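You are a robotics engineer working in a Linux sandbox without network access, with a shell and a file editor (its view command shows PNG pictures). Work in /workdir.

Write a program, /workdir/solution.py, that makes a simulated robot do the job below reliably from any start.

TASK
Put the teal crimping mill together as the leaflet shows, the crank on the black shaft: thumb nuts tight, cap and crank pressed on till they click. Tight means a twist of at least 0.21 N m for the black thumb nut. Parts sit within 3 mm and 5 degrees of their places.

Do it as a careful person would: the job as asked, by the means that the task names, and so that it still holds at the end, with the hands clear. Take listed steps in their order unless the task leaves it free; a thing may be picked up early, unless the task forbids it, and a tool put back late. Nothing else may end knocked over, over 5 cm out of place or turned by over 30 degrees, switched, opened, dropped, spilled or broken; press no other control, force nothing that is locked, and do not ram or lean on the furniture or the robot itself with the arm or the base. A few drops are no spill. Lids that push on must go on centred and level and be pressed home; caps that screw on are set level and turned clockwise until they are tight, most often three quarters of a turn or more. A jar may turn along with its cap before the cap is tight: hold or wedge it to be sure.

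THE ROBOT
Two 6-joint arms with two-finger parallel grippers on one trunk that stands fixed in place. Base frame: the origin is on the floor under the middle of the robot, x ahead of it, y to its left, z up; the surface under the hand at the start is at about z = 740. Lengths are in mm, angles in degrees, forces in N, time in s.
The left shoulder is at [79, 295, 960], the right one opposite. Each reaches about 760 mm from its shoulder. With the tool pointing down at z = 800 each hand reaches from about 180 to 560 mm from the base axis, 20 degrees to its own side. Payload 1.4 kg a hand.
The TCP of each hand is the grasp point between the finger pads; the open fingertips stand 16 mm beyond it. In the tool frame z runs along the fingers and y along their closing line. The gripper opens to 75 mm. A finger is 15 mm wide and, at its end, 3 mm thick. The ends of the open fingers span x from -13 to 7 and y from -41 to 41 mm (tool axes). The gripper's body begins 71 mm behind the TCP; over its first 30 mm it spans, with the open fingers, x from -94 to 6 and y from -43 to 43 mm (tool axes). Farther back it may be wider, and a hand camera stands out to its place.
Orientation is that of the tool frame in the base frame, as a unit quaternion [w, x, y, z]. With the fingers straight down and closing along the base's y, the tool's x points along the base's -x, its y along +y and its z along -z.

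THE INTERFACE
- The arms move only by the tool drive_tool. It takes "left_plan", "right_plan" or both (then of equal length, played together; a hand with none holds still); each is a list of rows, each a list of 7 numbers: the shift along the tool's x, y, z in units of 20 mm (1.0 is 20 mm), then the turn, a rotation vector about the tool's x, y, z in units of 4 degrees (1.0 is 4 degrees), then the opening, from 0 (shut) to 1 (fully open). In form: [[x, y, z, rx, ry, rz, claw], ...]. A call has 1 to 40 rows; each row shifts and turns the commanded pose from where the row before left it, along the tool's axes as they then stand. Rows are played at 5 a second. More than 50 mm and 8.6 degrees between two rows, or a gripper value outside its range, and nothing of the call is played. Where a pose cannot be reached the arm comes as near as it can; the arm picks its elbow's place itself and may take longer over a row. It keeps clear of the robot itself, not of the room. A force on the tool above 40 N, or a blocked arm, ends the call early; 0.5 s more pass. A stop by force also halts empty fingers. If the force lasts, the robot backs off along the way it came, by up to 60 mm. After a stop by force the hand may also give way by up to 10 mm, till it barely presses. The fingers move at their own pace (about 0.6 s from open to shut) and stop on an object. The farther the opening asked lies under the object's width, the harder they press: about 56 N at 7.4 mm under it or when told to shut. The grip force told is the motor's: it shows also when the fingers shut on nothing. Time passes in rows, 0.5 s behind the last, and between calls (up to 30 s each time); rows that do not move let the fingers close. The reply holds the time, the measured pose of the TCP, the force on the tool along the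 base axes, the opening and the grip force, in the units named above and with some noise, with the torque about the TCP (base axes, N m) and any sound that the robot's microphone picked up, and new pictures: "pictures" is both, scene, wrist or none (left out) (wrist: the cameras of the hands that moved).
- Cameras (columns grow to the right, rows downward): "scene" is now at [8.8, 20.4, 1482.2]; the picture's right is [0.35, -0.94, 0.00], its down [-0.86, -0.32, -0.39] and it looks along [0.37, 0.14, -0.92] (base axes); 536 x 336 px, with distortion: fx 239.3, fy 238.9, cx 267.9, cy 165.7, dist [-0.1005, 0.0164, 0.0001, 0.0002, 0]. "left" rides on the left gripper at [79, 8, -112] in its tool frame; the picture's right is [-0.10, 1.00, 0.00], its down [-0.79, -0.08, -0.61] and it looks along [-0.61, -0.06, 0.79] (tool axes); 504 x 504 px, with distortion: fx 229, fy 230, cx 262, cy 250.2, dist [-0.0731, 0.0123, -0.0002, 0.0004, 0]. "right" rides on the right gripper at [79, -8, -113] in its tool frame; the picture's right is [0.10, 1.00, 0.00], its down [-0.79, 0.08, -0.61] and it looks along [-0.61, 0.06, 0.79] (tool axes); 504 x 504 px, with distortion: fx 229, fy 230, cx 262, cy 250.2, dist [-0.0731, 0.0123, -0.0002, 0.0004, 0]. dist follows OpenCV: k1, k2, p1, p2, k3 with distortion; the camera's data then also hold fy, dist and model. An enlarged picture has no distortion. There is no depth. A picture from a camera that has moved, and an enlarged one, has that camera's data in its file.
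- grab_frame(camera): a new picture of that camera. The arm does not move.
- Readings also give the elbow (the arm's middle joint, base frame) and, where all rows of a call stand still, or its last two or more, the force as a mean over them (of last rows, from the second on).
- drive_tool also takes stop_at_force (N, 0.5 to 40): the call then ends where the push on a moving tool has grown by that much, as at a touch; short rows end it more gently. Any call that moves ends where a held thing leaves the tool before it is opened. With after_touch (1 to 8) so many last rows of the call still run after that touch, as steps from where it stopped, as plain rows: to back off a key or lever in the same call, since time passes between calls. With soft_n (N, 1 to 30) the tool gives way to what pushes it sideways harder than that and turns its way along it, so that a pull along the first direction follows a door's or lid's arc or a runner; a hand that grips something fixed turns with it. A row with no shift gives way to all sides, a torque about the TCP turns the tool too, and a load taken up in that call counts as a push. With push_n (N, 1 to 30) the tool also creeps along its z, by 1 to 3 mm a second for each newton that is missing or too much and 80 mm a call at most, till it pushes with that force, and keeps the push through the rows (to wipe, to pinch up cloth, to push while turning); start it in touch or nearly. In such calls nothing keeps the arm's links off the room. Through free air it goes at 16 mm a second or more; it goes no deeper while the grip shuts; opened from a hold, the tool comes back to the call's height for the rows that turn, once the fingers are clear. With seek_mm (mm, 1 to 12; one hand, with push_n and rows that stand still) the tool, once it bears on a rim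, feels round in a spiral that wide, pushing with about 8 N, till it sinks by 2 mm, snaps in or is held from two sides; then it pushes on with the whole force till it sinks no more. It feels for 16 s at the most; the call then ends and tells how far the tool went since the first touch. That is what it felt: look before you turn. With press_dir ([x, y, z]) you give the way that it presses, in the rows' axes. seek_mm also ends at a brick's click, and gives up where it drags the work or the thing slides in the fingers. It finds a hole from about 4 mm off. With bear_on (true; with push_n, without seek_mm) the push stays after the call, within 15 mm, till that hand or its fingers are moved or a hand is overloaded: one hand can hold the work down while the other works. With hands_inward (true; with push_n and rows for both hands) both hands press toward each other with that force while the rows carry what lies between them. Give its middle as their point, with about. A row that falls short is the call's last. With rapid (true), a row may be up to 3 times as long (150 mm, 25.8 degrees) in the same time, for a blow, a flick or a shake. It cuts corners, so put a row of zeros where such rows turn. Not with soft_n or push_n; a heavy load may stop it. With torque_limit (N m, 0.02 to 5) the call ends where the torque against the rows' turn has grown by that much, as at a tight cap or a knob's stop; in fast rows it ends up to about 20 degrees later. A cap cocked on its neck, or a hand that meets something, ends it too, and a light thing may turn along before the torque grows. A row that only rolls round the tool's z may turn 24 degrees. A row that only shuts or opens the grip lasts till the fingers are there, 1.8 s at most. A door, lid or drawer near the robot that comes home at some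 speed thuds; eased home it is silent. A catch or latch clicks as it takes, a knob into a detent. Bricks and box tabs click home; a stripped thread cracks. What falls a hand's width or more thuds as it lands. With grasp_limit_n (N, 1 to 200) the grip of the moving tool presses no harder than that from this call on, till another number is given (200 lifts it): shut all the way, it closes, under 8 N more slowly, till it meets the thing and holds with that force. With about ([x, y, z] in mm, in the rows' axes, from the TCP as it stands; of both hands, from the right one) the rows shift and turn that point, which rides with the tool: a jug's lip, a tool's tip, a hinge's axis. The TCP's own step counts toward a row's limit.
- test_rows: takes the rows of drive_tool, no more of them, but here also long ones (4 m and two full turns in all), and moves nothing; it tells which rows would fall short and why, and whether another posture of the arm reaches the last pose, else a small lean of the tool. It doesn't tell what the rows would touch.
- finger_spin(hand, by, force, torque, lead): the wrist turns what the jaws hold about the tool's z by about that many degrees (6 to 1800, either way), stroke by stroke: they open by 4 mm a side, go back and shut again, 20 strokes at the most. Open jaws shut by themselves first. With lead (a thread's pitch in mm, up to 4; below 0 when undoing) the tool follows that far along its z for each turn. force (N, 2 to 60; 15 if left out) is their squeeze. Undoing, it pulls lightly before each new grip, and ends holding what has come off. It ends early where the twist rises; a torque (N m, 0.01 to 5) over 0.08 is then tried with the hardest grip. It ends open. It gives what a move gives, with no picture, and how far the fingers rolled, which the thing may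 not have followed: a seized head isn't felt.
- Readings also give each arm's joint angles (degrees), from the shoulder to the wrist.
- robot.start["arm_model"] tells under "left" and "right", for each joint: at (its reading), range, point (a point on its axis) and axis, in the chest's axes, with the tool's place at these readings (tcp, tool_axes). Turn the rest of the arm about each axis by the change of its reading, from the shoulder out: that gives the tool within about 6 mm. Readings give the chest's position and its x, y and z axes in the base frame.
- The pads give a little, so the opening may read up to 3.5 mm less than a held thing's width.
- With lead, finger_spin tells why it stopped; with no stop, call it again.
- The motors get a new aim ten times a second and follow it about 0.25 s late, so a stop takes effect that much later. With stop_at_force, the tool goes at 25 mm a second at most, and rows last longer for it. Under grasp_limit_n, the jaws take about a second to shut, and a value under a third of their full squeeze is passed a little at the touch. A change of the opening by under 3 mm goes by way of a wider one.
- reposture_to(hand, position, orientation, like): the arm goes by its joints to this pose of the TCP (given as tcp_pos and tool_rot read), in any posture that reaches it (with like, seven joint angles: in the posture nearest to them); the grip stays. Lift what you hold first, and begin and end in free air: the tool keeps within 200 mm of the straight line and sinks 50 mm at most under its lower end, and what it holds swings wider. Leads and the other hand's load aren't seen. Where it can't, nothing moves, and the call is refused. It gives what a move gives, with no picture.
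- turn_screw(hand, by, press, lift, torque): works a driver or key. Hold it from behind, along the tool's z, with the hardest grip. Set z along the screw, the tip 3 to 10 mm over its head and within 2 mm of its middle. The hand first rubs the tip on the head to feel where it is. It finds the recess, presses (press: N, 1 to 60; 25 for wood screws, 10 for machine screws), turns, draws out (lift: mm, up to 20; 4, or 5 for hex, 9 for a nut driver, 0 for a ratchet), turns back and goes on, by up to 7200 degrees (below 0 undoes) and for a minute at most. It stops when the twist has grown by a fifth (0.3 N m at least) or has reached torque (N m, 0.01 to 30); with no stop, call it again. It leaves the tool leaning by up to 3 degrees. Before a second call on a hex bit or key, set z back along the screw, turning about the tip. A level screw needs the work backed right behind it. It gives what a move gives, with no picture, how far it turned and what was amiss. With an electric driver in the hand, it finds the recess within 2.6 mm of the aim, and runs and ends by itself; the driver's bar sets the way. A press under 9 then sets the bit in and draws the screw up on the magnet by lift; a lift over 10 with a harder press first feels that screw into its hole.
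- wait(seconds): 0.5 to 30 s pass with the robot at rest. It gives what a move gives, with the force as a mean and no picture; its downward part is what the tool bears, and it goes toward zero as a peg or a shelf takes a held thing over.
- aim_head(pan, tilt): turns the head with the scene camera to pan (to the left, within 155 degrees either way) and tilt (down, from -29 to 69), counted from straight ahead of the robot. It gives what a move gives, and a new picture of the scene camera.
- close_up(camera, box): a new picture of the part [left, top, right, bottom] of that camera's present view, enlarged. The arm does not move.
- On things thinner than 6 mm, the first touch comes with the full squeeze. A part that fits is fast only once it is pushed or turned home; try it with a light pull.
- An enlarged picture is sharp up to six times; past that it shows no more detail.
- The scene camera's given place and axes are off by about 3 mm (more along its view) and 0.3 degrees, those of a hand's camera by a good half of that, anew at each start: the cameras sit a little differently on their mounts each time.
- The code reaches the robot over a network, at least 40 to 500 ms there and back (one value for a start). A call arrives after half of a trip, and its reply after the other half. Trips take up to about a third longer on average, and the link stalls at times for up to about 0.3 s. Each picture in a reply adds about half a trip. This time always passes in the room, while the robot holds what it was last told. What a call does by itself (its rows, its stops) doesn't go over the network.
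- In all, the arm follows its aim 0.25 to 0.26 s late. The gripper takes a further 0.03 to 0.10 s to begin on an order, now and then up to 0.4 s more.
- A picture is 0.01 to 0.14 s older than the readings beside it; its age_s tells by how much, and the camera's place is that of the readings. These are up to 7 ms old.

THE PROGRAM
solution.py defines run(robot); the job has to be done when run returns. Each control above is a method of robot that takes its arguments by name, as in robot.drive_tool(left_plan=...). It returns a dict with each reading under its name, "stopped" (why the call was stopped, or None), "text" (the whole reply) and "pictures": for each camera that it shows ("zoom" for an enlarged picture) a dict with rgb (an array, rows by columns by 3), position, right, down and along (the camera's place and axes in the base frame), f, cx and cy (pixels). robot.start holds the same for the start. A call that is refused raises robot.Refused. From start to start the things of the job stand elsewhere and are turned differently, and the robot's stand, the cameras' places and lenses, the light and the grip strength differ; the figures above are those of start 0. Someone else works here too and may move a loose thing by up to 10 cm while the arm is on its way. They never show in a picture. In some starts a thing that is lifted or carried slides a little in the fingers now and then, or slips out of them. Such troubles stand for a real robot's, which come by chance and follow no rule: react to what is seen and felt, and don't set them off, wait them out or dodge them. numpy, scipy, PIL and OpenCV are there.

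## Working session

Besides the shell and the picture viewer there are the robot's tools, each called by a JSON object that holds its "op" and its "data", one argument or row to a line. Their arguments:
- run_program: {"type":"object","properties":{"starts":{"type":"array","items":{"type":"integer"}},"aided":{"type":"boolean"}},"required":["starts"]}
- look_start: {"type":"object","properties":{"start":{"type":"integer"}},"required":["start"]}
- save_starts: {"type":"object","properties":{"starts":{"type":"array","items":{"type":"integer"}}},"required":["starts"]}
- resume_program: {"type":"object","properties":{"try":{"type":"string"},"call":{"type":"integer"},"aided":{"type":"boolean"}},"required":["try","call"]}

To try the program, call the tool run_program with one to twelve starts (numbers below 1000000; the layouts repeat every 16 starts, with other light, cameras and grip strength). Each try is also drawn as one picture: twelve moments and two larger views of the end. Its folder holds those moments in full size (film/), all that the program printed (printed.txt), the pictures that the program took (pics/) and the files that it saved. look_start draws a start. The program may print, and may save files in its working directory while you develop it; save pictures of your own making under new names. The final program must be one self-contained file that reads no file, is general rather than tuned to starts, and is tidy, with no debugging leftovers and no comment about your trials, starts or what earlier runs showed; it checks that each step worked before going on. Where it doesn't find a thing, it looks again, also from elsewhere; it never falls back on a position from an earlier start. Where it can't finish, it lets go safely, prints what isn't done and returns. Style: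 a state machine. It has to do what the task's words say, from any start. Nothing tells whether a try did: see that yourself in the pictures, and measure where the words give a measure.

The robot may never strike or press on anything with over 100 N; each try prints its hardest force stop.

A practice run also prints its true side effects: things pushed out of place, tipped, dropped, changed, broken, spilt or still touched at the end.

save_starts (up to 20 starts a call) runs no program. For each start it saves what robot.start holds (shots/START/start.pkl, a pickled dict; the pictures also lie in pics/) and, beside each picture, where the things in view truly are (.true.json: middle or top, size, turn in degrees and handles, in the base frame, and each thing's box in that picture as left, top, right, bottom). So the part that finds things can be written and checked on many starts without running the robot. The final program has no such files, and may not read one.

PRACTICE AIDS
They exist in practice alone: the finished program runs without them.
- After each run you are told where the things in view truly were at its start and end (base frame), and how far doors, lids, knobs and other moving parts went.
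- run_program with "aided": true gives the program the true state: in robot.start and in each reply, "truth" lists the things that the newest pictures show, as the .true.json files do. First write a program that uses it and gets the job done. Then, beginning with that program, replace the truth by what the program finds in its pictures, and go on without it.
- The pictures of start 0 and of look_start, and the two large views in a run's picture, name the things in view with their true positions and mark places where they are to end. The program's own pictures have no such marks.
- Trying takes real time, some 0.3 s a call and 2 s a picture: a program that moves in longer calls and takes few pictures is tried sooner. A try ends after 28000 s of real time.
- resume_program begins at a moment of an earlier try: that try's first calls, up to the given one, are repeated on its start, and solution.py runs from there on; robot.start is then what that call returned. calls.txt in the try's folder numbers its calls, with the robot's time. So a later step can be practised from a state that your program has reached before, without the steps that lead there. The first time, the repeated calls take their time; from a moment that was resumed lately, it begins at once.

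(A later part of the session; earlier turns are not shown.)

```bash
cd /workdir; cat dev/src/a_math.py dev/src/b_kin.py dev/src/c_vision.py
```

```text
"""Assemble the teal crimping mill with two arms, guided by the head and hand cameras."""
import math

import cv2
import numpy as np
from scipy.ndimage import gaussian_filter1d
from scipy.spatial.transform import Rotation

# ---------------------------------------------------------------- geometry

BENCH = 740.0
UP = np.array([0.0, 0.0, 1.0])


def unit(v):
    v = np.asarray(v, float)
    return v / (np.linalg.norm(v, axis=-1, keepdims=True) + 1e-12)


def frame(rot=None, pos=(0, 0, 0)):
    pose = np.eye(4)
    if rot is not None:
        pose[:3, :3] = rot
    pose[:3, 3] = pos
    return pose


def shift(x=0.0, y=0.0, z=0.0):
    return frame(None, (x, y, z))


def rotation(vec):
    """Rotation matrix of a rotation vector given in degrees."""
    return cv2.Rodrigues(np.radians(np.asarray(vec, float)))[0]


def turn(x=0.0, y=0.0, z=0.0):
    return frame(rotation((x, y, z)))


def rotvec(rot):
    return Rotation.from_matrix(rot[:3, :3]).as_rotvec(degrees=True)


def inverse(pose):
    return frame(pose[:3, :3].T, -pose[:3, :3].T @ pose[:3, 3])


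def apply(pose, points):
    return np.asarray(points, float) @ pose[:3, :3].T + pose[:3, 3]


def nudged(pose, step):
    """The pose shifted by step[:3] and turned about its own origin by step[3:], in the outer axes."""
    return frame(rotation(step[3:6]) @ pose[:3, :3], pose[:3, 3] + step[:3])


def difference(a, b):
    """The step that takes pose b to pose a."""
    return np.r_[a[:3, 3] - b[:3, 3], rotvec(a[:3, :3] @ b[:3, :3].T)]


def nearest_rotation(matrix):
    u, _, v = np.linalg.svd(matrix)
    return u @ v


def angle(a, b):
    return math.degrees(math.acos(np.clip(unit(a) @ unit(b), -1, 1)))


def heading(vec):
    return math.degrees(math.atan2(vec[1], vec[0]))


def wrap(degrees):
    return (degrees + 180) % 360 - 180


def tool_pose(pos, yaw=0.0, tilt=0.0):
    """Fingers down, leaning by tilt toward the heading yaw, with the closing line level."""
    return shift(*pos) @ turn(z=yaw) @ turn(y=180 - tilt)


# -------------------------------------------------------------- kinematics

class Kinematics:
    """Closed-form model of one arm: swing, shoulder, elbow, wrist pitch, wrist yaw, roll."""

    JOINTS = [0, 1, 3, 4, 5, 6]
    STRAIGHT = np.array([0, 0, 90, 0, 90, 0.0])

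    def __init__(self, model, chest):
        self.points = apply(chest, np.array(model["point"])[self.JOINTS])
        self.axes = unit(np.array(model["axis"])[self.JOINTS]) @ chest[:3, :3].T
        self.at = np.array(model["at"])[self.JOINTS]
        self.tool = chest @ frame(nearest_rotation(np.array(model["tool_axes"]).T), model["tcp"])
        self.low, self.high = np.array(model["range"])[self.JOINTS].T
        tool, axes, points = self.chain(self.STRAIGHT)
        self.side = -np.sign(axes[0][2])
        self.base = np.r_[points[0][:2], points[1][2]]
        self.offset = points[1][0] - points[0][0]
        self.upper = points[2][2] - points[1][2]
        self.fore = (points[3] - points[2])[[0, 2]]
        self.link = points[4][0] - points[3][0]
        self.wrist = apply(inverse(tool), [points[4][0], points[5][1], points[5][2]])

    def chain(self, q):
        """Tool pose, joint axes and a point on each axis."""
        rot, pos, axes, points = np.eye(3), np.zeros(3), [], []
        for point, axis, change in zip(self.points, self.axes, q - self.at):
            axes.append(rot @ axis)
            points.append(rot @ point + pos)
            step = rotation(axis * change)
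            pos = pos + rot @ (point - step @ point)
            rot = rot @ step
        return frame(rot, pos) @ self.tool, np.array(axes), np.array(points)

    def forward(self, q):
        return self.chain(q)[0]

    def solve(self, poses):
        """Joint angles for tool poses, with the elbow and wrist-pitch points; NaN out of reach."""
        x, z = poses[..., :3, 0], poses[..., :3, 2]
        wrist = poses[..., :3, :3] @ self.wrist + poses[..., :3, 3] - self.base
        swing = np.arctan2(wrist[..., 1], wrist[..., 0])
        out = np.stack([np.cos(swing), np.sin(swing), 0 * swing], -1)
        across = np.cross(UP, out)
        pitch = np.arctan2(-z[..., 2], (z * out).sum(-1))
        yaw = np.arcsin(np.clip((z * across).sum(-1), -1, 1))
        normal = np.sin(pitch)[..., None] * out + np.cos(pitch)[..., None] * UP
        roll = np.arctan2((np.cross(-normal, x) * z).sum(-1), -(normal * x).sum(-1))
        r = np.hypot(wrist[..., 0], wrist[..., 1]) - self.offset - self.link * np.cos(pitch)
        h = wrist[..., 2] + self.link * np.sin(pitch)
        span, fore = np.hypot(r, h), np.hypot(*self.fore)
        with np.errstate(invalid="ignore"):
            lean = np.arctan2(r, h) - np.arccos((span ** 2 + self.upper ** 2 - fore ** 2) / (2 * span * self.upper))
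        er, eh = self.upper * np.sin(lean), self.upper * np.cos(lean)
        dip = np.arctan2(eh - h, r - er) + math.atan2(self.fore[1], self.fore[0])
        q = np.stack([-self.side * swing, lean, dip - lean, pitch - dip, self.side * yaw, -self.side * roll], -1)
        elbow = self.base + out * (er + self.offset)[..., None] + UP * eh[..., None]
        knuckle = self.base + out * (r + self.offset)[..., None] + UP * h[..., None]
        return np.degrees(q) + self.STRAIGHT, elbow, knuckle

    def margin(self, q):
        """Degrees left to the nearest end of a joint or to the stretched elbow."""
        room = np.minimum(q - self.low, self.high - q)
        room[..., 2] = np.minimum(room[..., 2], (q[..., 2] - 22) / 2)
        return np.nan_to_num(room.min(-1), nan=-99)


# ------------------------------------------------------------------ shapes

def segment(a, b, outward, count):
    """Rows of point, tangent and outward direction along a straight edge."""
    a, b = np.asarray(a, float), np.asarray(b, float)
    along = (np.arange(count) + 0.5)[:, None] / count
    return np.c_[a + (b - a) * along, np.tile(np.r_[unit(b - a), outward], (count, 1))]


def circle(centre, radius, count):
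    turns = (np.arange(count) + 0.5) * 2 * np.pi / count
    out = np.c_[np.cos(turns), np.sin(turns), 0 * turns]
    return np.c_[np.asarray(centre) + radius * out, np.cross(UP, out), out]


class Drum:
    """An upright cylinder or blunt cone; slack tells how far its true outline strays, in mm."""

    def __init__(self, paint, radius, low, high, at=(0, 0), top=None, slack=0.0, rims=(True, True)):
        self.paint, self.low, self.high, self.slack, self.rims = paint, low, high, slack, rims
        self.radii = (radius, radius if top is None else top)
        self.at = np.array(at, float)
        levels = np.linspace(low, high, int(4 + (high - low) / 10))[1:-1]
        self.core = np.vstack([circle([*at, z], 0.7 * min(self.radii), 6)[:, :3] for z in levels])

    def edges(self, eye):
        rows = []
        toward = eye[:2] - self.at
        for radius, z, shown in zip(self.radii, (self.low, self.high), self.rims):
            if shown:
                rows.append(circle([*self.at, z], radius, int(12 + 1.4 * radius)))
        spread = math.acos(min(1, np.mean(self.radii) / np.linalg.norm(toward)))
        for side in (-1, 1):
            bearing = math.atan2(toward[1], toward[0]) + side * spread
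            out = np.array([math.cos(bearing), math.sin(bearing), 0])
            ends = [np.r_[self.at, z] + out * r for r, z in zip(self.radii, (self.low, self.high))]
            rows.append(segment(*ends, out, int(2 + (self.high - self.low) / 5)))
        return np.vstack(rows)

    def hides(self, points, eye):
        ray, start = eye - points, points[:, :2] - self.at
        a, b = (ray[:, :2] ** 2).sum(1) + 1e-12, (start * ray[:, :2]).sum(1)
        root = b * b - a * ((start ** 2).sum(1) - (min(self.radii) - 0.1) ** 2)
        half = np.sqrt(np.maximum(root, 0))
        lid = (np.array([[self.low + 0.1], [self.high - 0.1]]) - points[:, 2]) / (ray[:, 2] + 1e-9)
        enter = np.maximum(np.maximum((-b - half) / a, lid.min(0)), 0)
        return (root > 0) & (enter < np.minimum(np.minimum((half - b) / a, lid.max(0)), 1))

    def distance(self, points):
        side = np.linalg.norm(points[..., :2] - self.at, axis=-1) - max(self.radii) - self.slack
        lid = np.maximum(self.low - points[..., 2], points[..., 2] - self.high)
        return np.minimum(np.maximum(side, lid), 0) + np.hypot(np.maximum(side, 0), np.maximum(lid, 0))


class Bore:
    """The rim of a hole in a face that looks up (facing 1) or down (facing -1)."""

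    slack, core = 0.0, np.zeros((0, 3))

    def __init__(self, paint, radius, z, at=(0, 0), facing=1):
        self.paint, self.radius, self.centre, self.facing = paint, radius, np.r_[at, z], facing

    def edges(self, eye):
        rows = circle(self.centre, self.radius, int(12 + 1.4 * self.radius))
        rows[:, 6:] *= -1
        return rows if (eye[2] - self.centre[2]) * self.facing > 0 else rows[:0]

    def hides(self, points, eye):
        return np.zeros(len(points), bool)

    def distance(self, points):
        return np.full(points.shape[:-1], np.inf)


class Wire(Bore):
    """A straight edge alone, with the way out of the material."""

    def __init__(self, paint, start, end, outward, count):
        self.paint, self.rows = paint, segment(start, end, unit(outward), count)

    def edges(self, eye):
        return self.rows


class Convex:
    """The points that lie behind every one of the planes; used to tell what is hidden."""

    def __init__(self, normals, offsets):
        self.normals, self.offsets = np.asarray(normals, float), np.asarray(offsets, float)

    def hides(self, points, eye):
        depth = self.offsets - 0.1 - points @ self.normals.T
        rate = (eye - points) @ self.normals.T + 1e-9
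        enter = np.where(rate < 0, depth / rate, 0).max(1)
        return np.maximum(enter, 0) < np.where(rate > 0, depth / rate, 1).min(1)


class Block(Convex):
    """A box; its edges are left out within trim of the corners."""

    def __init__(self, paint, low, high, trim=1.0, slack=0.0):
        self.paint, self.trim, self.slack = paint, trim, slack
        self.low, self.high = np.array(low, float), np.array(high, float)
        super().__init__(np.r_[np.eye(3), -np.eye(3)], np.r_[self.high, -self.low])
        ticks = [np.linspace(a + 2, b - 2, int(1 + (b - a) / 12)) for a, b in zip(low[:2], high[:2])]
        self.core = np.array([(x, y, (low[2] + high[2]) / 2) for x in ticks[0] for y in ticks[1]])

    def edges(self, eye):
        rows, middle, half = [], (self.low + self.high) / 2, (self.high - self.low) / 2
        for axis in np.flatnonzero(half > self.trim + 2):
            for signs in ((1, 1), (1, -1), (-1, 1), (-1, -1)):
                out = np.insert(np.array(signs, float), axis, 0)
                reach = np.eye(3)[axis] * (half[axis] - self.trim)
                centre = middle + out * half
                rows.append(segment(centre - reach, centre + reach, unit(out), int(2 + half[axis] / 4)))
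        return np.vstack(rows)

    def distance(self, points):
        gap = np.maximum(self.low - points, points - self.high)
        return np.minimum(gap.max(-1), 0) + np.linalg.norm(np.maximum(gap, 0), axis=-1)


class Moved:
    """A solid at another place in the frame of its body."""

    def __init__(self, solid, offset):
        self.solid, self.offset = solid, np.array(offset, float)
        self.paint, self.slack, self.core = solid.paint, math.hypot(solid.slack, 0.3), solid.core + offset

    def edges(self, eye):
        return self.solid.edges(eye - self.offset) + np.r_[self.offset, np.zeros(6)]

    def hides(self, points, eye):
        return self.solid.hides(points - self.offset, eye - self.offset)


def hidden(bodies, points, eye):
    """Which points the (solids, pose) bodies hide from the eye."""
    result = np.zeros(len(points), bool)
    for solids, pose in bodies:
        back = inverse(pose)
        local, local_eye = apply(back, points), apply(back, eye)
        for solid in solids:
            result |= solid.hides(local, local_eye)
    return result


# ------------------------------------------------------------------ vision

def ramp(value, zero, one):
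    return np.clip((value - zero) / (one - zero), 0, 1)


def paint_map(rgb, paint):
    """How well each colour suits the paint, from 0 to 1."""
    r, g, b = rgb[..., 0] + 3.0, rgb[..., 1] + 3.0, rgb[..., 2] + 3.0
    bright = np.maximum(np.maximum(r, g), b)
    grey = np.minimum(np.minimum(r, g), b) / bright
    if paint == "teal":
        return ramp(np.minimum(g, b) / r, 1.1, 1.35) * ramp(g / b, 0.65, 0.8)
    if paint == "brass":
        return ramp(b / g, 0.55, 0.4) * ramp(g / r, 0.5, 0.6) * ramp(g / r, 1.05, 0.95)
    if paint == "red":
        return ramp(g / r, 0.54, 0.42) * ramp(b / g, 1.6, 1.3) * ramp(b / g, 0.5, 0.65)
    if paint == "brown":
        return ramp(g / r, 0.38, 0.48) * ramp(g / r, 0.85, 0.7) * ramp(bright, 170, 130) * ramp(b / g, 0.5, 0.65)
    if paint == "wood":
        return ramp(b / r, 0.68, 0.56) * ramp(g / r, 0.55, 0.64) * ramp(g / r, 0.95, 0.87)
    if paint == "black":
        return ramp(bright, 105, 70) * ramp(grey, 0.5, 0.7)
    return ramp(bright, 35, 60) * ramp(grey, 0.45, 0.6)


class View:
    """A picture with its lens, the place of its camera and what stands in front of the scene."""

    def __init__(self, picture, correction=None, screens=()):
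        self.rgb = picture["rgb"].astype(np.float32)
        self.size = np.array(self.rgb.shape[1::-1])
        self.focal = np.array([picture["f"], picture.get("fy", picture["f"])])
        self.centre = np.array([picture["cx"], picture["cy"]])
        self.dist = np.array(picture.get("dist", np.zeros(5)), float)
        axes = np.array([picture["right"], picture["down"], picture["along"]]).T
        self.pose = frame(nearest_rotation(axes), picture["position"])
        if correction is not None:
            self.pose = correction @ self.pose
        self.screens = list(screens)
        self.bare = np.zeros(self.rgb.shape[:2], np.float32)
        self.masked = np.zeros(self.rgb.shape[:2], bool)
        self.blurs = {}

    @property
    def eye(self):
        return self.pose[:3, 3]

    def project(self, points):
        local = apply(inverse(self.pose), points)
        depth = np.maximum(local[..., 2], 1e-3)
        x, y = local[..., 0] / depth, local[..., 1] / depth
        r, k = np.minimum(x * x + y * y, 4), self.dist
        gain = 1 + r * (k[0] + r * k[1])
        return np.stack([x * gain + 2 * k[2] * x * y + k[3] * (r + 2 * x * x),
                         y * gain + 2 * k[3] * x * y + k[2] * (r + 2 * y * y)], -1) * self.focal + self.centre

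    def shows(self, points, bodies=()):
        """Which points lie in the picture with nothing known in front of them."""
        pixels = self.project(points)
        inside = np.clip(pixels, 2, self.size - 3)
        column, row = inside.astype(int).T
        return (inside == pixels).all(1) & ~self.masked[row, column] & ~hidden([*bodies, *self.screens], points, self.eye)

    def sample(self, pixels, blur=0.6):
        blur = round(2 ** (round(2 * math.log2(max(blur, 0.5))) / 2), 2)
        if blur not in self.blurs:
            self.blurs[blur] = cv2.GaussianBlur(self.rgb, (0, 0), blur)
        return cv2.remap(self.blurs[blur], pixels.astype(np.float32), None, cv2.INTER_LINEAR,
                         borderMode=cv2.BORDER_REPLICATE)


def contrast(a, b):
    """Strength of the edge between two colours, from 0 to 1; hue counts more than shade."""
    step, both = a - b, a + b + 20
    length = np.sqrt(np.einsum("...i,...i", both, both))
    shade = np.einsum("...i,...i", step, both) / length
    hue = np.maximum(np.einsum("...i,...i", step, step) - shade ** 2, 0)
    strength = np.sqrt(0.5 * shade ** 2 + 12 * hue) / (0.29 * length + 15)
    return strength / (strength + 0.3)


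class Outline:
    """The visible edge points of a body in a view, and how they move with a small step of the body."""

    def __init__(self, view, solids, pose, others):
        eye = apply(inverse(pose), view.eye)
        rows = [solid.edges(eye) for solid in solids]
        owner = np.concatenate([np.full(len(r), i) for i, r in enumerate(rows)])
        rows = np.vstack(rows)
        points = apply(pose, rows[:, :3])
        keep = view.shows(points, [(solids, pose), *others])
        rows, owner, points = rows[keep], owner[keep], points[keep]
        self.count, self.owner, self.points = len(rows), owner, points
        self.pixels = view.project(points)
        lever = points - pose[:3, 3]
        moves = [np.tile(e, (self.count, 1)) for e in np.eye(3)]
        moves += [np.cross(e, lever) * math.radians(1) for e in np.eye(3)]
        self.motion = np.stack([(view.project(points + 0.1 * m) - self.pixels) * 10 for m in moves], -1)
        tangent = unit(np.einsum("nij,nj->ni", self.motion[..., :3], rows[:, 3:6] @ pose[:3, :3].T))
        outward = np.einsum("nij,nj->ni", self.motion[..., :3], rows[:, 6:] @ pose[:3, :3].T)
        self.tangent = tangent
        self.normal = tangent[:, ::-1] * [1, -1]
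        self.normal *= np.where((self.normal * outward).sum(1) < 0, -1, 1)[:, None]
        self.slope = np.einsum("ni,nij->nj", self.normal, self.motion)
        self.scale = view.focal[0] / np.linalg.norm(points - view.eye, axis=1)
        self.slack = np.array([solids[i].slack for i in owner]) * self.scale
        self.paints = np.array([solids[i].paint for i in owner])

    def suits(self, colours):
        """Weight of edge points, by the colour found just inside them."""
        weight = np.empty(colours.shape[:-1], np.float32)
        for paint in set(self.paints):
            weight[..., self.paints == paint] = paint_map(colours[..., self.paints == paint, :], paint)
        return 0.15 + 0.85 * weight

    def scores(self, view, steps, reach):
        """Mean edge evidence along the outline for each of the steps."""
        pixels = self.pixels + (steps @ self.motion.reshape(-1, 6).T).reshape(len(steps), -1, 2)
        offset = self.normal * np.hypot(reach, self.slack)[:, None]
        inner, outer = view.sample(pixels - offset, reach / 2), view.sample(pixels + offset, reach / 2)
        deeper = view.sample(pixels - offset - 1.5 * self.normal, reach / 2)
        return (contrast(inner, outer) * self.suits(deeper)).mean(1)

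    def snap(self, view, reach):
        """Offset of the nearest clear edge along each normal, in pixels, and its strength."""
        span = reach + self.slack.max(initial=0)
        offsets = np.arange(-math.ceil(span) - 2, math.ceil(span) + 2.1, 0.5)
        pixels = self.pixels + offsets[:, None, None] * self.normal
        profile = sum(view.sample(pixels + k * self.tangent) for k in (-1, 0, 1)) / 3
        gradient = np.linalg.norm(profile[3:-1] - profile[1:-3], axis=-1)
        strength = contrast(profile[:-4], profile[4:]) * self.suits(view.sample(pixels[:-4] - 1.5 * self.normal))
        peak = (gradient[1:-1] >= gradient[2:]) & (gradient[1:-1] >= gradient[:-2])
        near = np.exp(-0.5 * (offsets[3:-3, None] / (reach + self.slack)) ** 2)
        best, index = np.argmax(strength[1:-1] * peak * near, 0) + 1, np.arange(self.count)
        a, b, c = (gradient[best + k, index] for k in (-1, 0, 1))
        fine = np.clip(0.25 * (a - c) / (a - 2 * b + c - 1e-6), -0.25, 0.25)
        return offsets[2:-2][best] + fine, strength[best, index] * peak[best - 1, index]


def filled(view, solids, pose, steps):
    """For each small step of a body, how well the picture shows its paints where the body would be."""
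    points = apply(pose, np.vstack([solid.core for solid in solids]))
    paints = np.concatenate([np.full(len(solid.core), solid.paint) for solid in solids])
    moved = points + steps[:, None, :3] + np.cross(np.radians(steps[:, None, 3:]), points - pose[:3, 3])
    pixels = view.project(moved).astype(np.float32)
    colours, weight = view.sample(pixels, 1.0), 1 - cv2.remap(view.bare, pixels, None, cv2.INTER_NEAREST)
    for paint in set(paints):
        weight[:, paints == paint] *= paint_map(colours[:, paints == paint], paint)
    shown = view.shows(points)
    return (weight * shown).sum(1) / max(shown.sum(), 1)


class Fit:
    """Where a body was seen: pose, what the pictures tell about it, and the share of edges found."""

    def __init__(self, pose, information=None, support=0.0, count=0):
        self.pose, self.support, self.count = pose, support, count
        self.information = np.zeros((6, 6)) if information is None else information


def spread(*sigmas):
    """Prior of a pose as a matrix whose columns are steps of one standard deviation."""
    return np.diag(np.array(sigmas, float))


def search(view, solids, pose, prior, others, tries):
    """Coarse to fine random search for the step within the prior that lays the outline on edges."""
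    random = np.random.default_rng(1)
    size = prior.shape[1]
    mean, root = np.zeros(size), np.eye(size) * 1.3
    for stage in range(9):
        outline = Outline(view, solids, nudged(pose, prior @ mean), others)
        if outline.count < 8:
            break
        stray = math.sqrt(((outline.slope @ prior @ root) ** 2).sum(1).mean())
        if stray < 0.7:
            break
        count = tries if stage == 0 else tries // 3
        draws = random.standard_normal((count, size)) @ root.T
        draws[0] = 0
        reach = np.clip(0.35 * stray, 1.2, max(1.2, 3 * np.median(outline.scale)))
        score = outline.scores(view, draws @ prior.T, reach) - 0.002 * ((mean + draws) ** 2).sum(1)
        best = draws[np.argsort(-score)[:4 + 3 * size]]
        weight = np.log(len(best) + 0.5) - np.log(np.arange(len(best)) + 1)
        weight /= weight.sum()
        middle = weight @ best
        scatter = (best - middle).T * weight @ (best - middle)
        mean, root = mean + middle, np.linalg.cholesky(1.2 * scatter + 0.1 * root @ root.T)
    return mean


def align(views, solids, pose, prior, others=(), tries=1200):
    """Fit a body's outline to the edges in the views, starting from a pose with a prior."""
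    state = search(views[0], solids, pose, prior, others, tries) if tries else np.zeros(prior.shape[1])
    for reach in (3.0, 2.5, 2.0, 1.5, 1.5):
        slopes, offsets, noises, strengths = [], [], [], []
        for view in views:
            outline = Outline(view, solids, nudged(pose, prior @ state), others)
            if outline.count >= 4:
                offset, strength = outline.snap(view, reach)
                slopes.append(outline.slope)
                offsets.append(offset)
                strengths.append(strength)
                noises.append(np.hypot(np.hypot(reach / 4, 0.05 * outline.scale), 0.7 * outline.slack))
        if not slopes:
            return Fit(pose)
        slope, offset, noise, strength = (np.concatenate(v) for v in (slopes, offsets, noises, strengths))
        step, design = np.zeros(len(state)), slope @ prior
        for _ in range(4):
            miss = (offset - design @ step) / noise
            weight = 0.25 * ramp(strength, 0.08, 0.4) / noise ** 2 / (1 + miss ** 2 / 2)
            step = np.linalg.solve(design.T * weight @ design + np.eye(len(state)),
                                   design.T @ (weight * offset) - state)
        state = state + step
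    found = (np.abs(miss) < 2) & (strength > 0.15)
    return Fit(nudged(pose, prior @ state), slope.T * weight @ slope, found.mean(), len(found))
```

```bash
cd /workdir; cat dev/src/d_parts.py dev/src/e_survey.py
```

```text
# ------------------------------------------------------------------- parts

ROLLER_Y, POST_Y = 15.0, 64.0
BASE_TOP, POST_TOP, STUD_TOP, BRIDGE_TOP = 16.3, 88.0, 107.5, 96.0


class Kind:
    """A kind of part: its solids, the ways it can rest on the bench and its symmetry about z."""

    def __init__(self, name, paint, solids, rests, symmetry=0, radius=10.0):
        self.name, self.paint, self.solids, self.symmetry, self.radius = name, paint, solids, symmetry, radius
        eyes = [np.array([x, y, 500.0]) for x, y in ((500, 0), (0, 500))]
        self.points = np.vstack([solid.edges(eye)[:, :3] for solid in solids for eye in eyes])
        self.middle = self.mark = (self.points.min(0) + self.points.max(0)) / 2
        self.rests = [self.resting(turn(*rest)) for rest in rests]

    def resting(self, pose):
        """The pose shifted to lie on the plane z = 0 with its middle over the origin."""
        return shift(*-apply(pose, self.middle)[:2], -apply(pose, self.points)[:, 2].min()) @ pose

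    def lowest(self, pose):
        return apply(pose, self.points)[:, 2].min()

    def squared(self, pose):
        """A round part's pose, spun about its axis so that its x axis is level."""
        if self.symmetry or abs(pose[2, 2]) > 0.95:
            return pose
        return pose @ turn(z=-math.degrees(math.atan2(pose[2, 0], pose[2, 1])))

    def yaws(self, rest, step):
        """The turns about the vertical that make this rest look different."""
        period = self.symmetry if abs(rest[2, 2]) > 0.99 else 360
        return np.arange(0, max(period, 1), step)


def bored(paint, radius, height, at=(0, 0)):
    return [Bore(paint, radius, height, at), Bore(paint, radius, 0, at, facing=-1)]


def roller(paint, length):
    return [Drum("grey", 14.2, 18, 78, slack=0.3), Drum(paint, 3.9, 0, 18, rims=(True, False)),
            Drum(paint, 3.9, 78, length - 4, rims=(True, False)),
            Drum(paint, 3.9, length - 4, length, top=2, rims=(False, True))]


UPRIGHT, FLIPPED, LYING = (0, 0, 0), (180, 0, 0), (90, 0, 0)
MILL = Kind("base", "teal", [
    Block("teal", (-40, -85, 0), (40, 85, BASE_TOP), trim=3), Block("teal", (-13, -105, 0), (13, 105, 3)),
    *(solid for side in (-1, 1) for solid in (
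        Bore("teal", 7.5, BASE_TOP, (0, side * ROLLER_Y)), Drum("grey", 8.9, BASE_TOP, POST_TOP, (0, side * POST_Y)),
        Drum("grey", 3.9, POST_TOP, STUD_TOP, (0, side * POST_Y))))], [UPRIGHT], 180, 45)
BUSH = Kind("brass bush", "brass", [Drum("brass", 11, 8, 18), Drum("brass", 7.1, 0, 8, rims=(True, False)),
                                    *bored("brass", 4.3, 18)], [UPRIGHT, FLIPPED, LYING])
SILVER = Kind("silver shafted roller", "grey", roller("grey", 112), [LYING], radius=16)
BLACK = Kind("black shafted roller", "black", roller("black", 121), [UPRIGHT, LYING], radius=9)
BLACK.rests[0], BLACK.mark = shift(z=8), np.array([0, 0, 100.0])
BRIDGE = Kind("bridge bar", "teal", [
    Block("teal", (-16, -79, 0), (16, 79, 8)),
    *(rim for y in (-POST_Y, -ROLLER_Y, ROLLER_Y, POST_Y) for rim in bored("teal", 4.65, 8, (0, y)))],
    [UPRIGHT, UPRIGHT], 180, 45)
BRIDGE.rests[0] = shift(z=18)
NUT = Kind("thumb nut", "black", [Drum("black", 13.3, 5.5, 16, slack=0.6), Drum("black", 8, 0, 5.5, rims=(True, False)),
                                  *bored("black", 4.2, 16)], [UPRIGHT, FLIPPED, LYING], radius=13)
GEAR = Kind("gear", "grey", [Drum("grey", 13.5, 0, 5, slack=1.0), Drum("grey", 8.5, 5, 16), *bored("grey", 4.2, 16)],
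            [UPRIGHT, FLIPPED, (118, 0, 0)], radius=13)
CAP = Kind("shaft cap", "red", [Drum("red", 8, 0, 12.2), Bore("red", 4.2, 0, facing=-1)],
           [UPRIGHT, FLIPPED, LYING], radius=8)
CRANK = Kind("crank", "red", [
    Drum("red", 9, 0, 18, rims=(True, False)), Block("red", (-8, -7.7, 18), (52, 7.7, 23), trim=2, slack=0.4),
    Drum("brown", 6.1, 23, 33, (44, 0), top=9, rims=(False, False), slack=0.3),
    Drum("brown", 9.1, 33, 48, (44, 0), top=8.3, rims=(False, True), slack=0.5), Bore("red", 4.3, 0, facing=-1)],
    [LYING, (-90, 0, 0)], 360, 22)


class Part:
    """One part: where it is believed to be, and how well that is known."""

    def __init__(self, kind, pose=None):
        self.kind, self.pose, self.fitted = kind, pose, False

    @property
    def body(self):
        return self.kind.solids, self.pose

    @property
    def middle(self):
        return apply(self.pose, self.kind.middle)


# ------------------------------------------------------------------ survey

WORK_AREA = np.array([[x, y, BENCH] for x in (150, 690) for y in (-480, 480)])
BENCH_COLOUR = np.array([190.0, 182.0, 155.0])


def stitch(tiles):
    """One large picture from enlarged pictures of the same view."""
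    focal = min(tile["f"] for tile in tiles)
    spans = np.array([(np.array([[1, 1], tile["rgb"].shape[1::-1]]) - 1 - [tile["cx"], tile["cy"]]) * focal / tile["f"]
                      for tile in tiles])
    low = spans[:, 0].min(0) + 14
    width, height = (spans[:, 1].max(0) - 14 - low).astype(int)
    rgb = np.zeros((height, width, 3), np.uint8)
    for tile, span in zip(tiles, spans):
        warp = np.c_[np.eye(2) * focal / tile["f"], span[0] - low]
        cv2.warpAffine(tile["rgb"], warp, (width, height), rgb, cv2.INTER_LINEAR, cv2.BORDER_TRANSPARENT)
    return {**tiles[0], "rgb": rgb, "f": focal, "cx": -low[0], "cy": -low[1]}


def disc(radius):
    return cv2.getStructuringElement(cv2.MORPH_ELLIPSE, (2 * radius + 1, 2 * radius + 1))


def likeness(view, kind, fit, others):
    """How much the picture looks like this kind of part at the fitted pose, from 0 to 1."""
    outline, still = Outline(view, kind.solids, fit.pose, others), np.zeros((1, 6))
    if outline.count < 25:
        return 0.0
    edges = outline.scores(view, still, max(1.5, 0.5 * np.median(outline.scale)))[0]
    return math.sqrt(fit.support * edges) * (0.4 + 0.6 * filled(view, kind.solids, fit.pose, still)[0])


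def best_fit(view, kind, poses, prior, others, keep=3):
    """The best fit among guesses of a part's pose, as (likeness, pose)."""
    random, ranked = np.random.default_rng(1), []
    for pose in poses:
        outline = Outline(view, kind.solids, pose, others)
        if outline.count >= 12:
            steps = random.standard_normal((300, prior.shape[1])) @ prior.T
            reach = max(1.5, (1 + kind.radius / 15) * np.median(outline.scale))
            scores = outline.scores(view, steps, reach) + 0.6 * filled(view, kind.solids, pose, steps)
            ranked.append((scores.max(), nudged(pose, steps[scores.argmax()])))
    fits = [align([view], kind.solids, pose, prior * 0.5, others, tries=600)
            for _, pose in sorted(ranked, key=lambda entry: -entry[0])[:keep]]
    return max(((likeness(view, kind, fit, others), fit.pose) for fit in fits),
               key=lambda entry: entry[0], default=(0.0, None))


class Survey:
    """The bench as the head camera sees it: where the parts are, what is free and what else stands there."""

    CELL = 4.0

    def __init__(self, picture):
        self.view = view = View(picture)
        middle = view.rgb[view.size[1] // 5:-view.size[1] // 5, view.size[0] // 4:-view.size[0] // 4]
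        view.rgb *= BENCH_COLOUR / np.median(middle.reshape(-1, 3), 0)
        self.rgb = rgb = cv2.GaussianBlur(view.rgb, (0, 0), 1.2)
        edges = sum(contrast(np.roll(rgb, 2, axis), np.roll(rgb, -2, axis)) ** 2 for axis in (0, 1)) ** 0.5
        self.edges = edges
        shade = rgb.sum(-1) / BENCH_COLOUR.sum()
        tint = np.linalg.norm(rgb / (shade[..., None] + 0.01) - BENCH_COLOUR, axis=-1)
        plain = cv2.morphologyEx(np.uint8((edges < 0.3) & (tint < 22) & (shade > 0.4)), cv2.MORPH_OPEN, disc(5))
        _, labels, stats, _ = cv2.connectedComponentsWithStats(plain, connectivity=4)
        self.bare = view.bare = np.float32(labels == 1 + stats[1:, cv2.CC_STAT_AREA].argmax())
        dark = np.uint8((shade < 0.6) & (labels == 0) & (paint_map(rgb, "teal") < 0.9))
        _, bands = cv2.connectedComponents(cv2.morphologyEx(dark, cv2.MORPH_OPEN, np.ones((9, 201))))
        view.masked = cv2.dilate(np.uint8(np.isin(bands, bands[-1]) & (bands > 0)), disc(2)) > 0
        self.inland = cv2.distanceTransform(np.uint8(1 - self.bare), cv2.DIST_L2, 3)

    def ground(self, pixel, height):
        view = self.view
        ray = view.pose[:3, :3] @ np.r_[(pixel - view.centre) / view.focal, 1]
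        return view.eye + ray * (height - view.eye[2]) / ray[2]

    def covered(self, bodies, border):
        """The pixels that show any of the bodies."""
        mask = np.zeros(self.bare.shape, np.uint8)
        for solids, pose in bodies:
            for solid in solids:
                points = solid.edges(apply(inverse(pose), self.view.eye))[:, :3]
                if len(points):
                    cv2.fillConvexPoly(mask, cv2.convexHull(np.int32(self.view.project(apply(pose, points)))), 1)
        return cv2.dilate(mask, disc(border)) > 0

    def seeds(self, kind, others, count):
        evidence = paint_map(self.rgb, kind.paint) * (1 - self.bare) * ~self.covered(others, 3)
        if kind.paint == "grey":
            evidence = evidence * self.edges * (1 - paint_map(self.rgb, "wood"))
        evidence = np.float32(evidence * ~self.view.masked)
        blobs = cv2.GaussianBlur(evidence, (0, 0), 0.9 * kind.radius)
        blobs -= cv2.GaussianBlur(evidence, (0, 0), 2.2 * kind.radius)
        rows, columns = np.nonzero((blobs >= cv2.dilate(blobs, np.ones((15, 15)))) & (blobs > 0.01))
        order = np.argsort(-(blobs / (1 + (self.inland / (15 + 1.5 * kind.radius)) ** 4))[rows, columns])[:count]
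        return np.c_[columns, rows][order]

    def stands_free(self, kind, pose, others):
        """Loose parts lie on the open bench; a match in the midst of other things counts for less."""
        whole = 0.3 + 0.7 * self.view.shows(apply(pose, kind.points)).mean()
        if kind in (MILL, BRIDGE, BLACK):
            return whole
        ring = self.covered([(kind.solids, pose)], 22) & ~self.covered([(kind.solids, pose), *others], 9)
        ring &= ~self.view.masked
        inside = self.rgb[self.covered([(kind.solids, pose)], 1)]
        gaudy = paint_map(inside, "brass").sum() / (1 + len(inside)) if kind.paint == "grey" else 0
        free = 0.6 + 0.4 * ramp(self.bare[ring].sum() / (1 + ring.sum()), 0.25, 0.7)
        return whole * free * ramp(gaudy, 0.15, 0.02)

    def set_down(self, kind, pose, rests):
        """The pose levelled like the nearest rest and slid along the line of sight to that rest's height."""
        rest = max(rests, key=lambda rest: rest[2, :3] @ pose[2, :3])
        level = turn(z=rotvec(pose @ inverse(rest))[2]) @ rest
        middle, height = apply(pose, kind.middle), BENCH + apply(rest, kind.middle)[2]
        pixel = self.view.project(middle)
        if kind is CRANK and self.wooden(pixel) > 0.2:
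            height += 8
        return shift(*(self.ground(pixel, height) - apply(level, kind.middle))) @ level

    def wooden(self, pixel):
        column, row = np.clip(pixel, 40, self.view.size - 40).astype(int)
        return paint_map(self.rgb[row - 40:row + 40, column - 40:column + 40], "wood").mean()

    def find(self, kind, others, rests):
        """Fits of this kind of part, the best first, as (score, pose)."""
        found, large = [], kind.radius > 15
        prior = spread(9, 9, 2, 0.5, 0.5, 7) if large else spread(3.5, 3.5, 1, 0.5, 0.5, 7)
        if kind is CRANK:
            prior = spread(8, 8, 5, 3, 3, 8)
        for pixel in self.seeds(kind, others, 3 if kind.paint == "teal" else 6):
            poses = [shift(z=BENCH) @ turn(z=yaw) @ rest for rest in rests for yaw in kind.yaws(rest, 20)]
            marks = [apply(pose, kind.mark) for pose in poses]
            poses = [shift(*(self.ground(pixel, mark[2]) - mark)) @ pose for pose, mark in zip(poses, marks)]
            score, pose = best_fit(self.view, kind, poses, prior, others)
            if pose is not None:
                found.append((score * self.stands_free(kind, pose, others), self.set_down(kind, pose, rests)))
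        return sorted(found, key=lambda entry: -entry[0])
```

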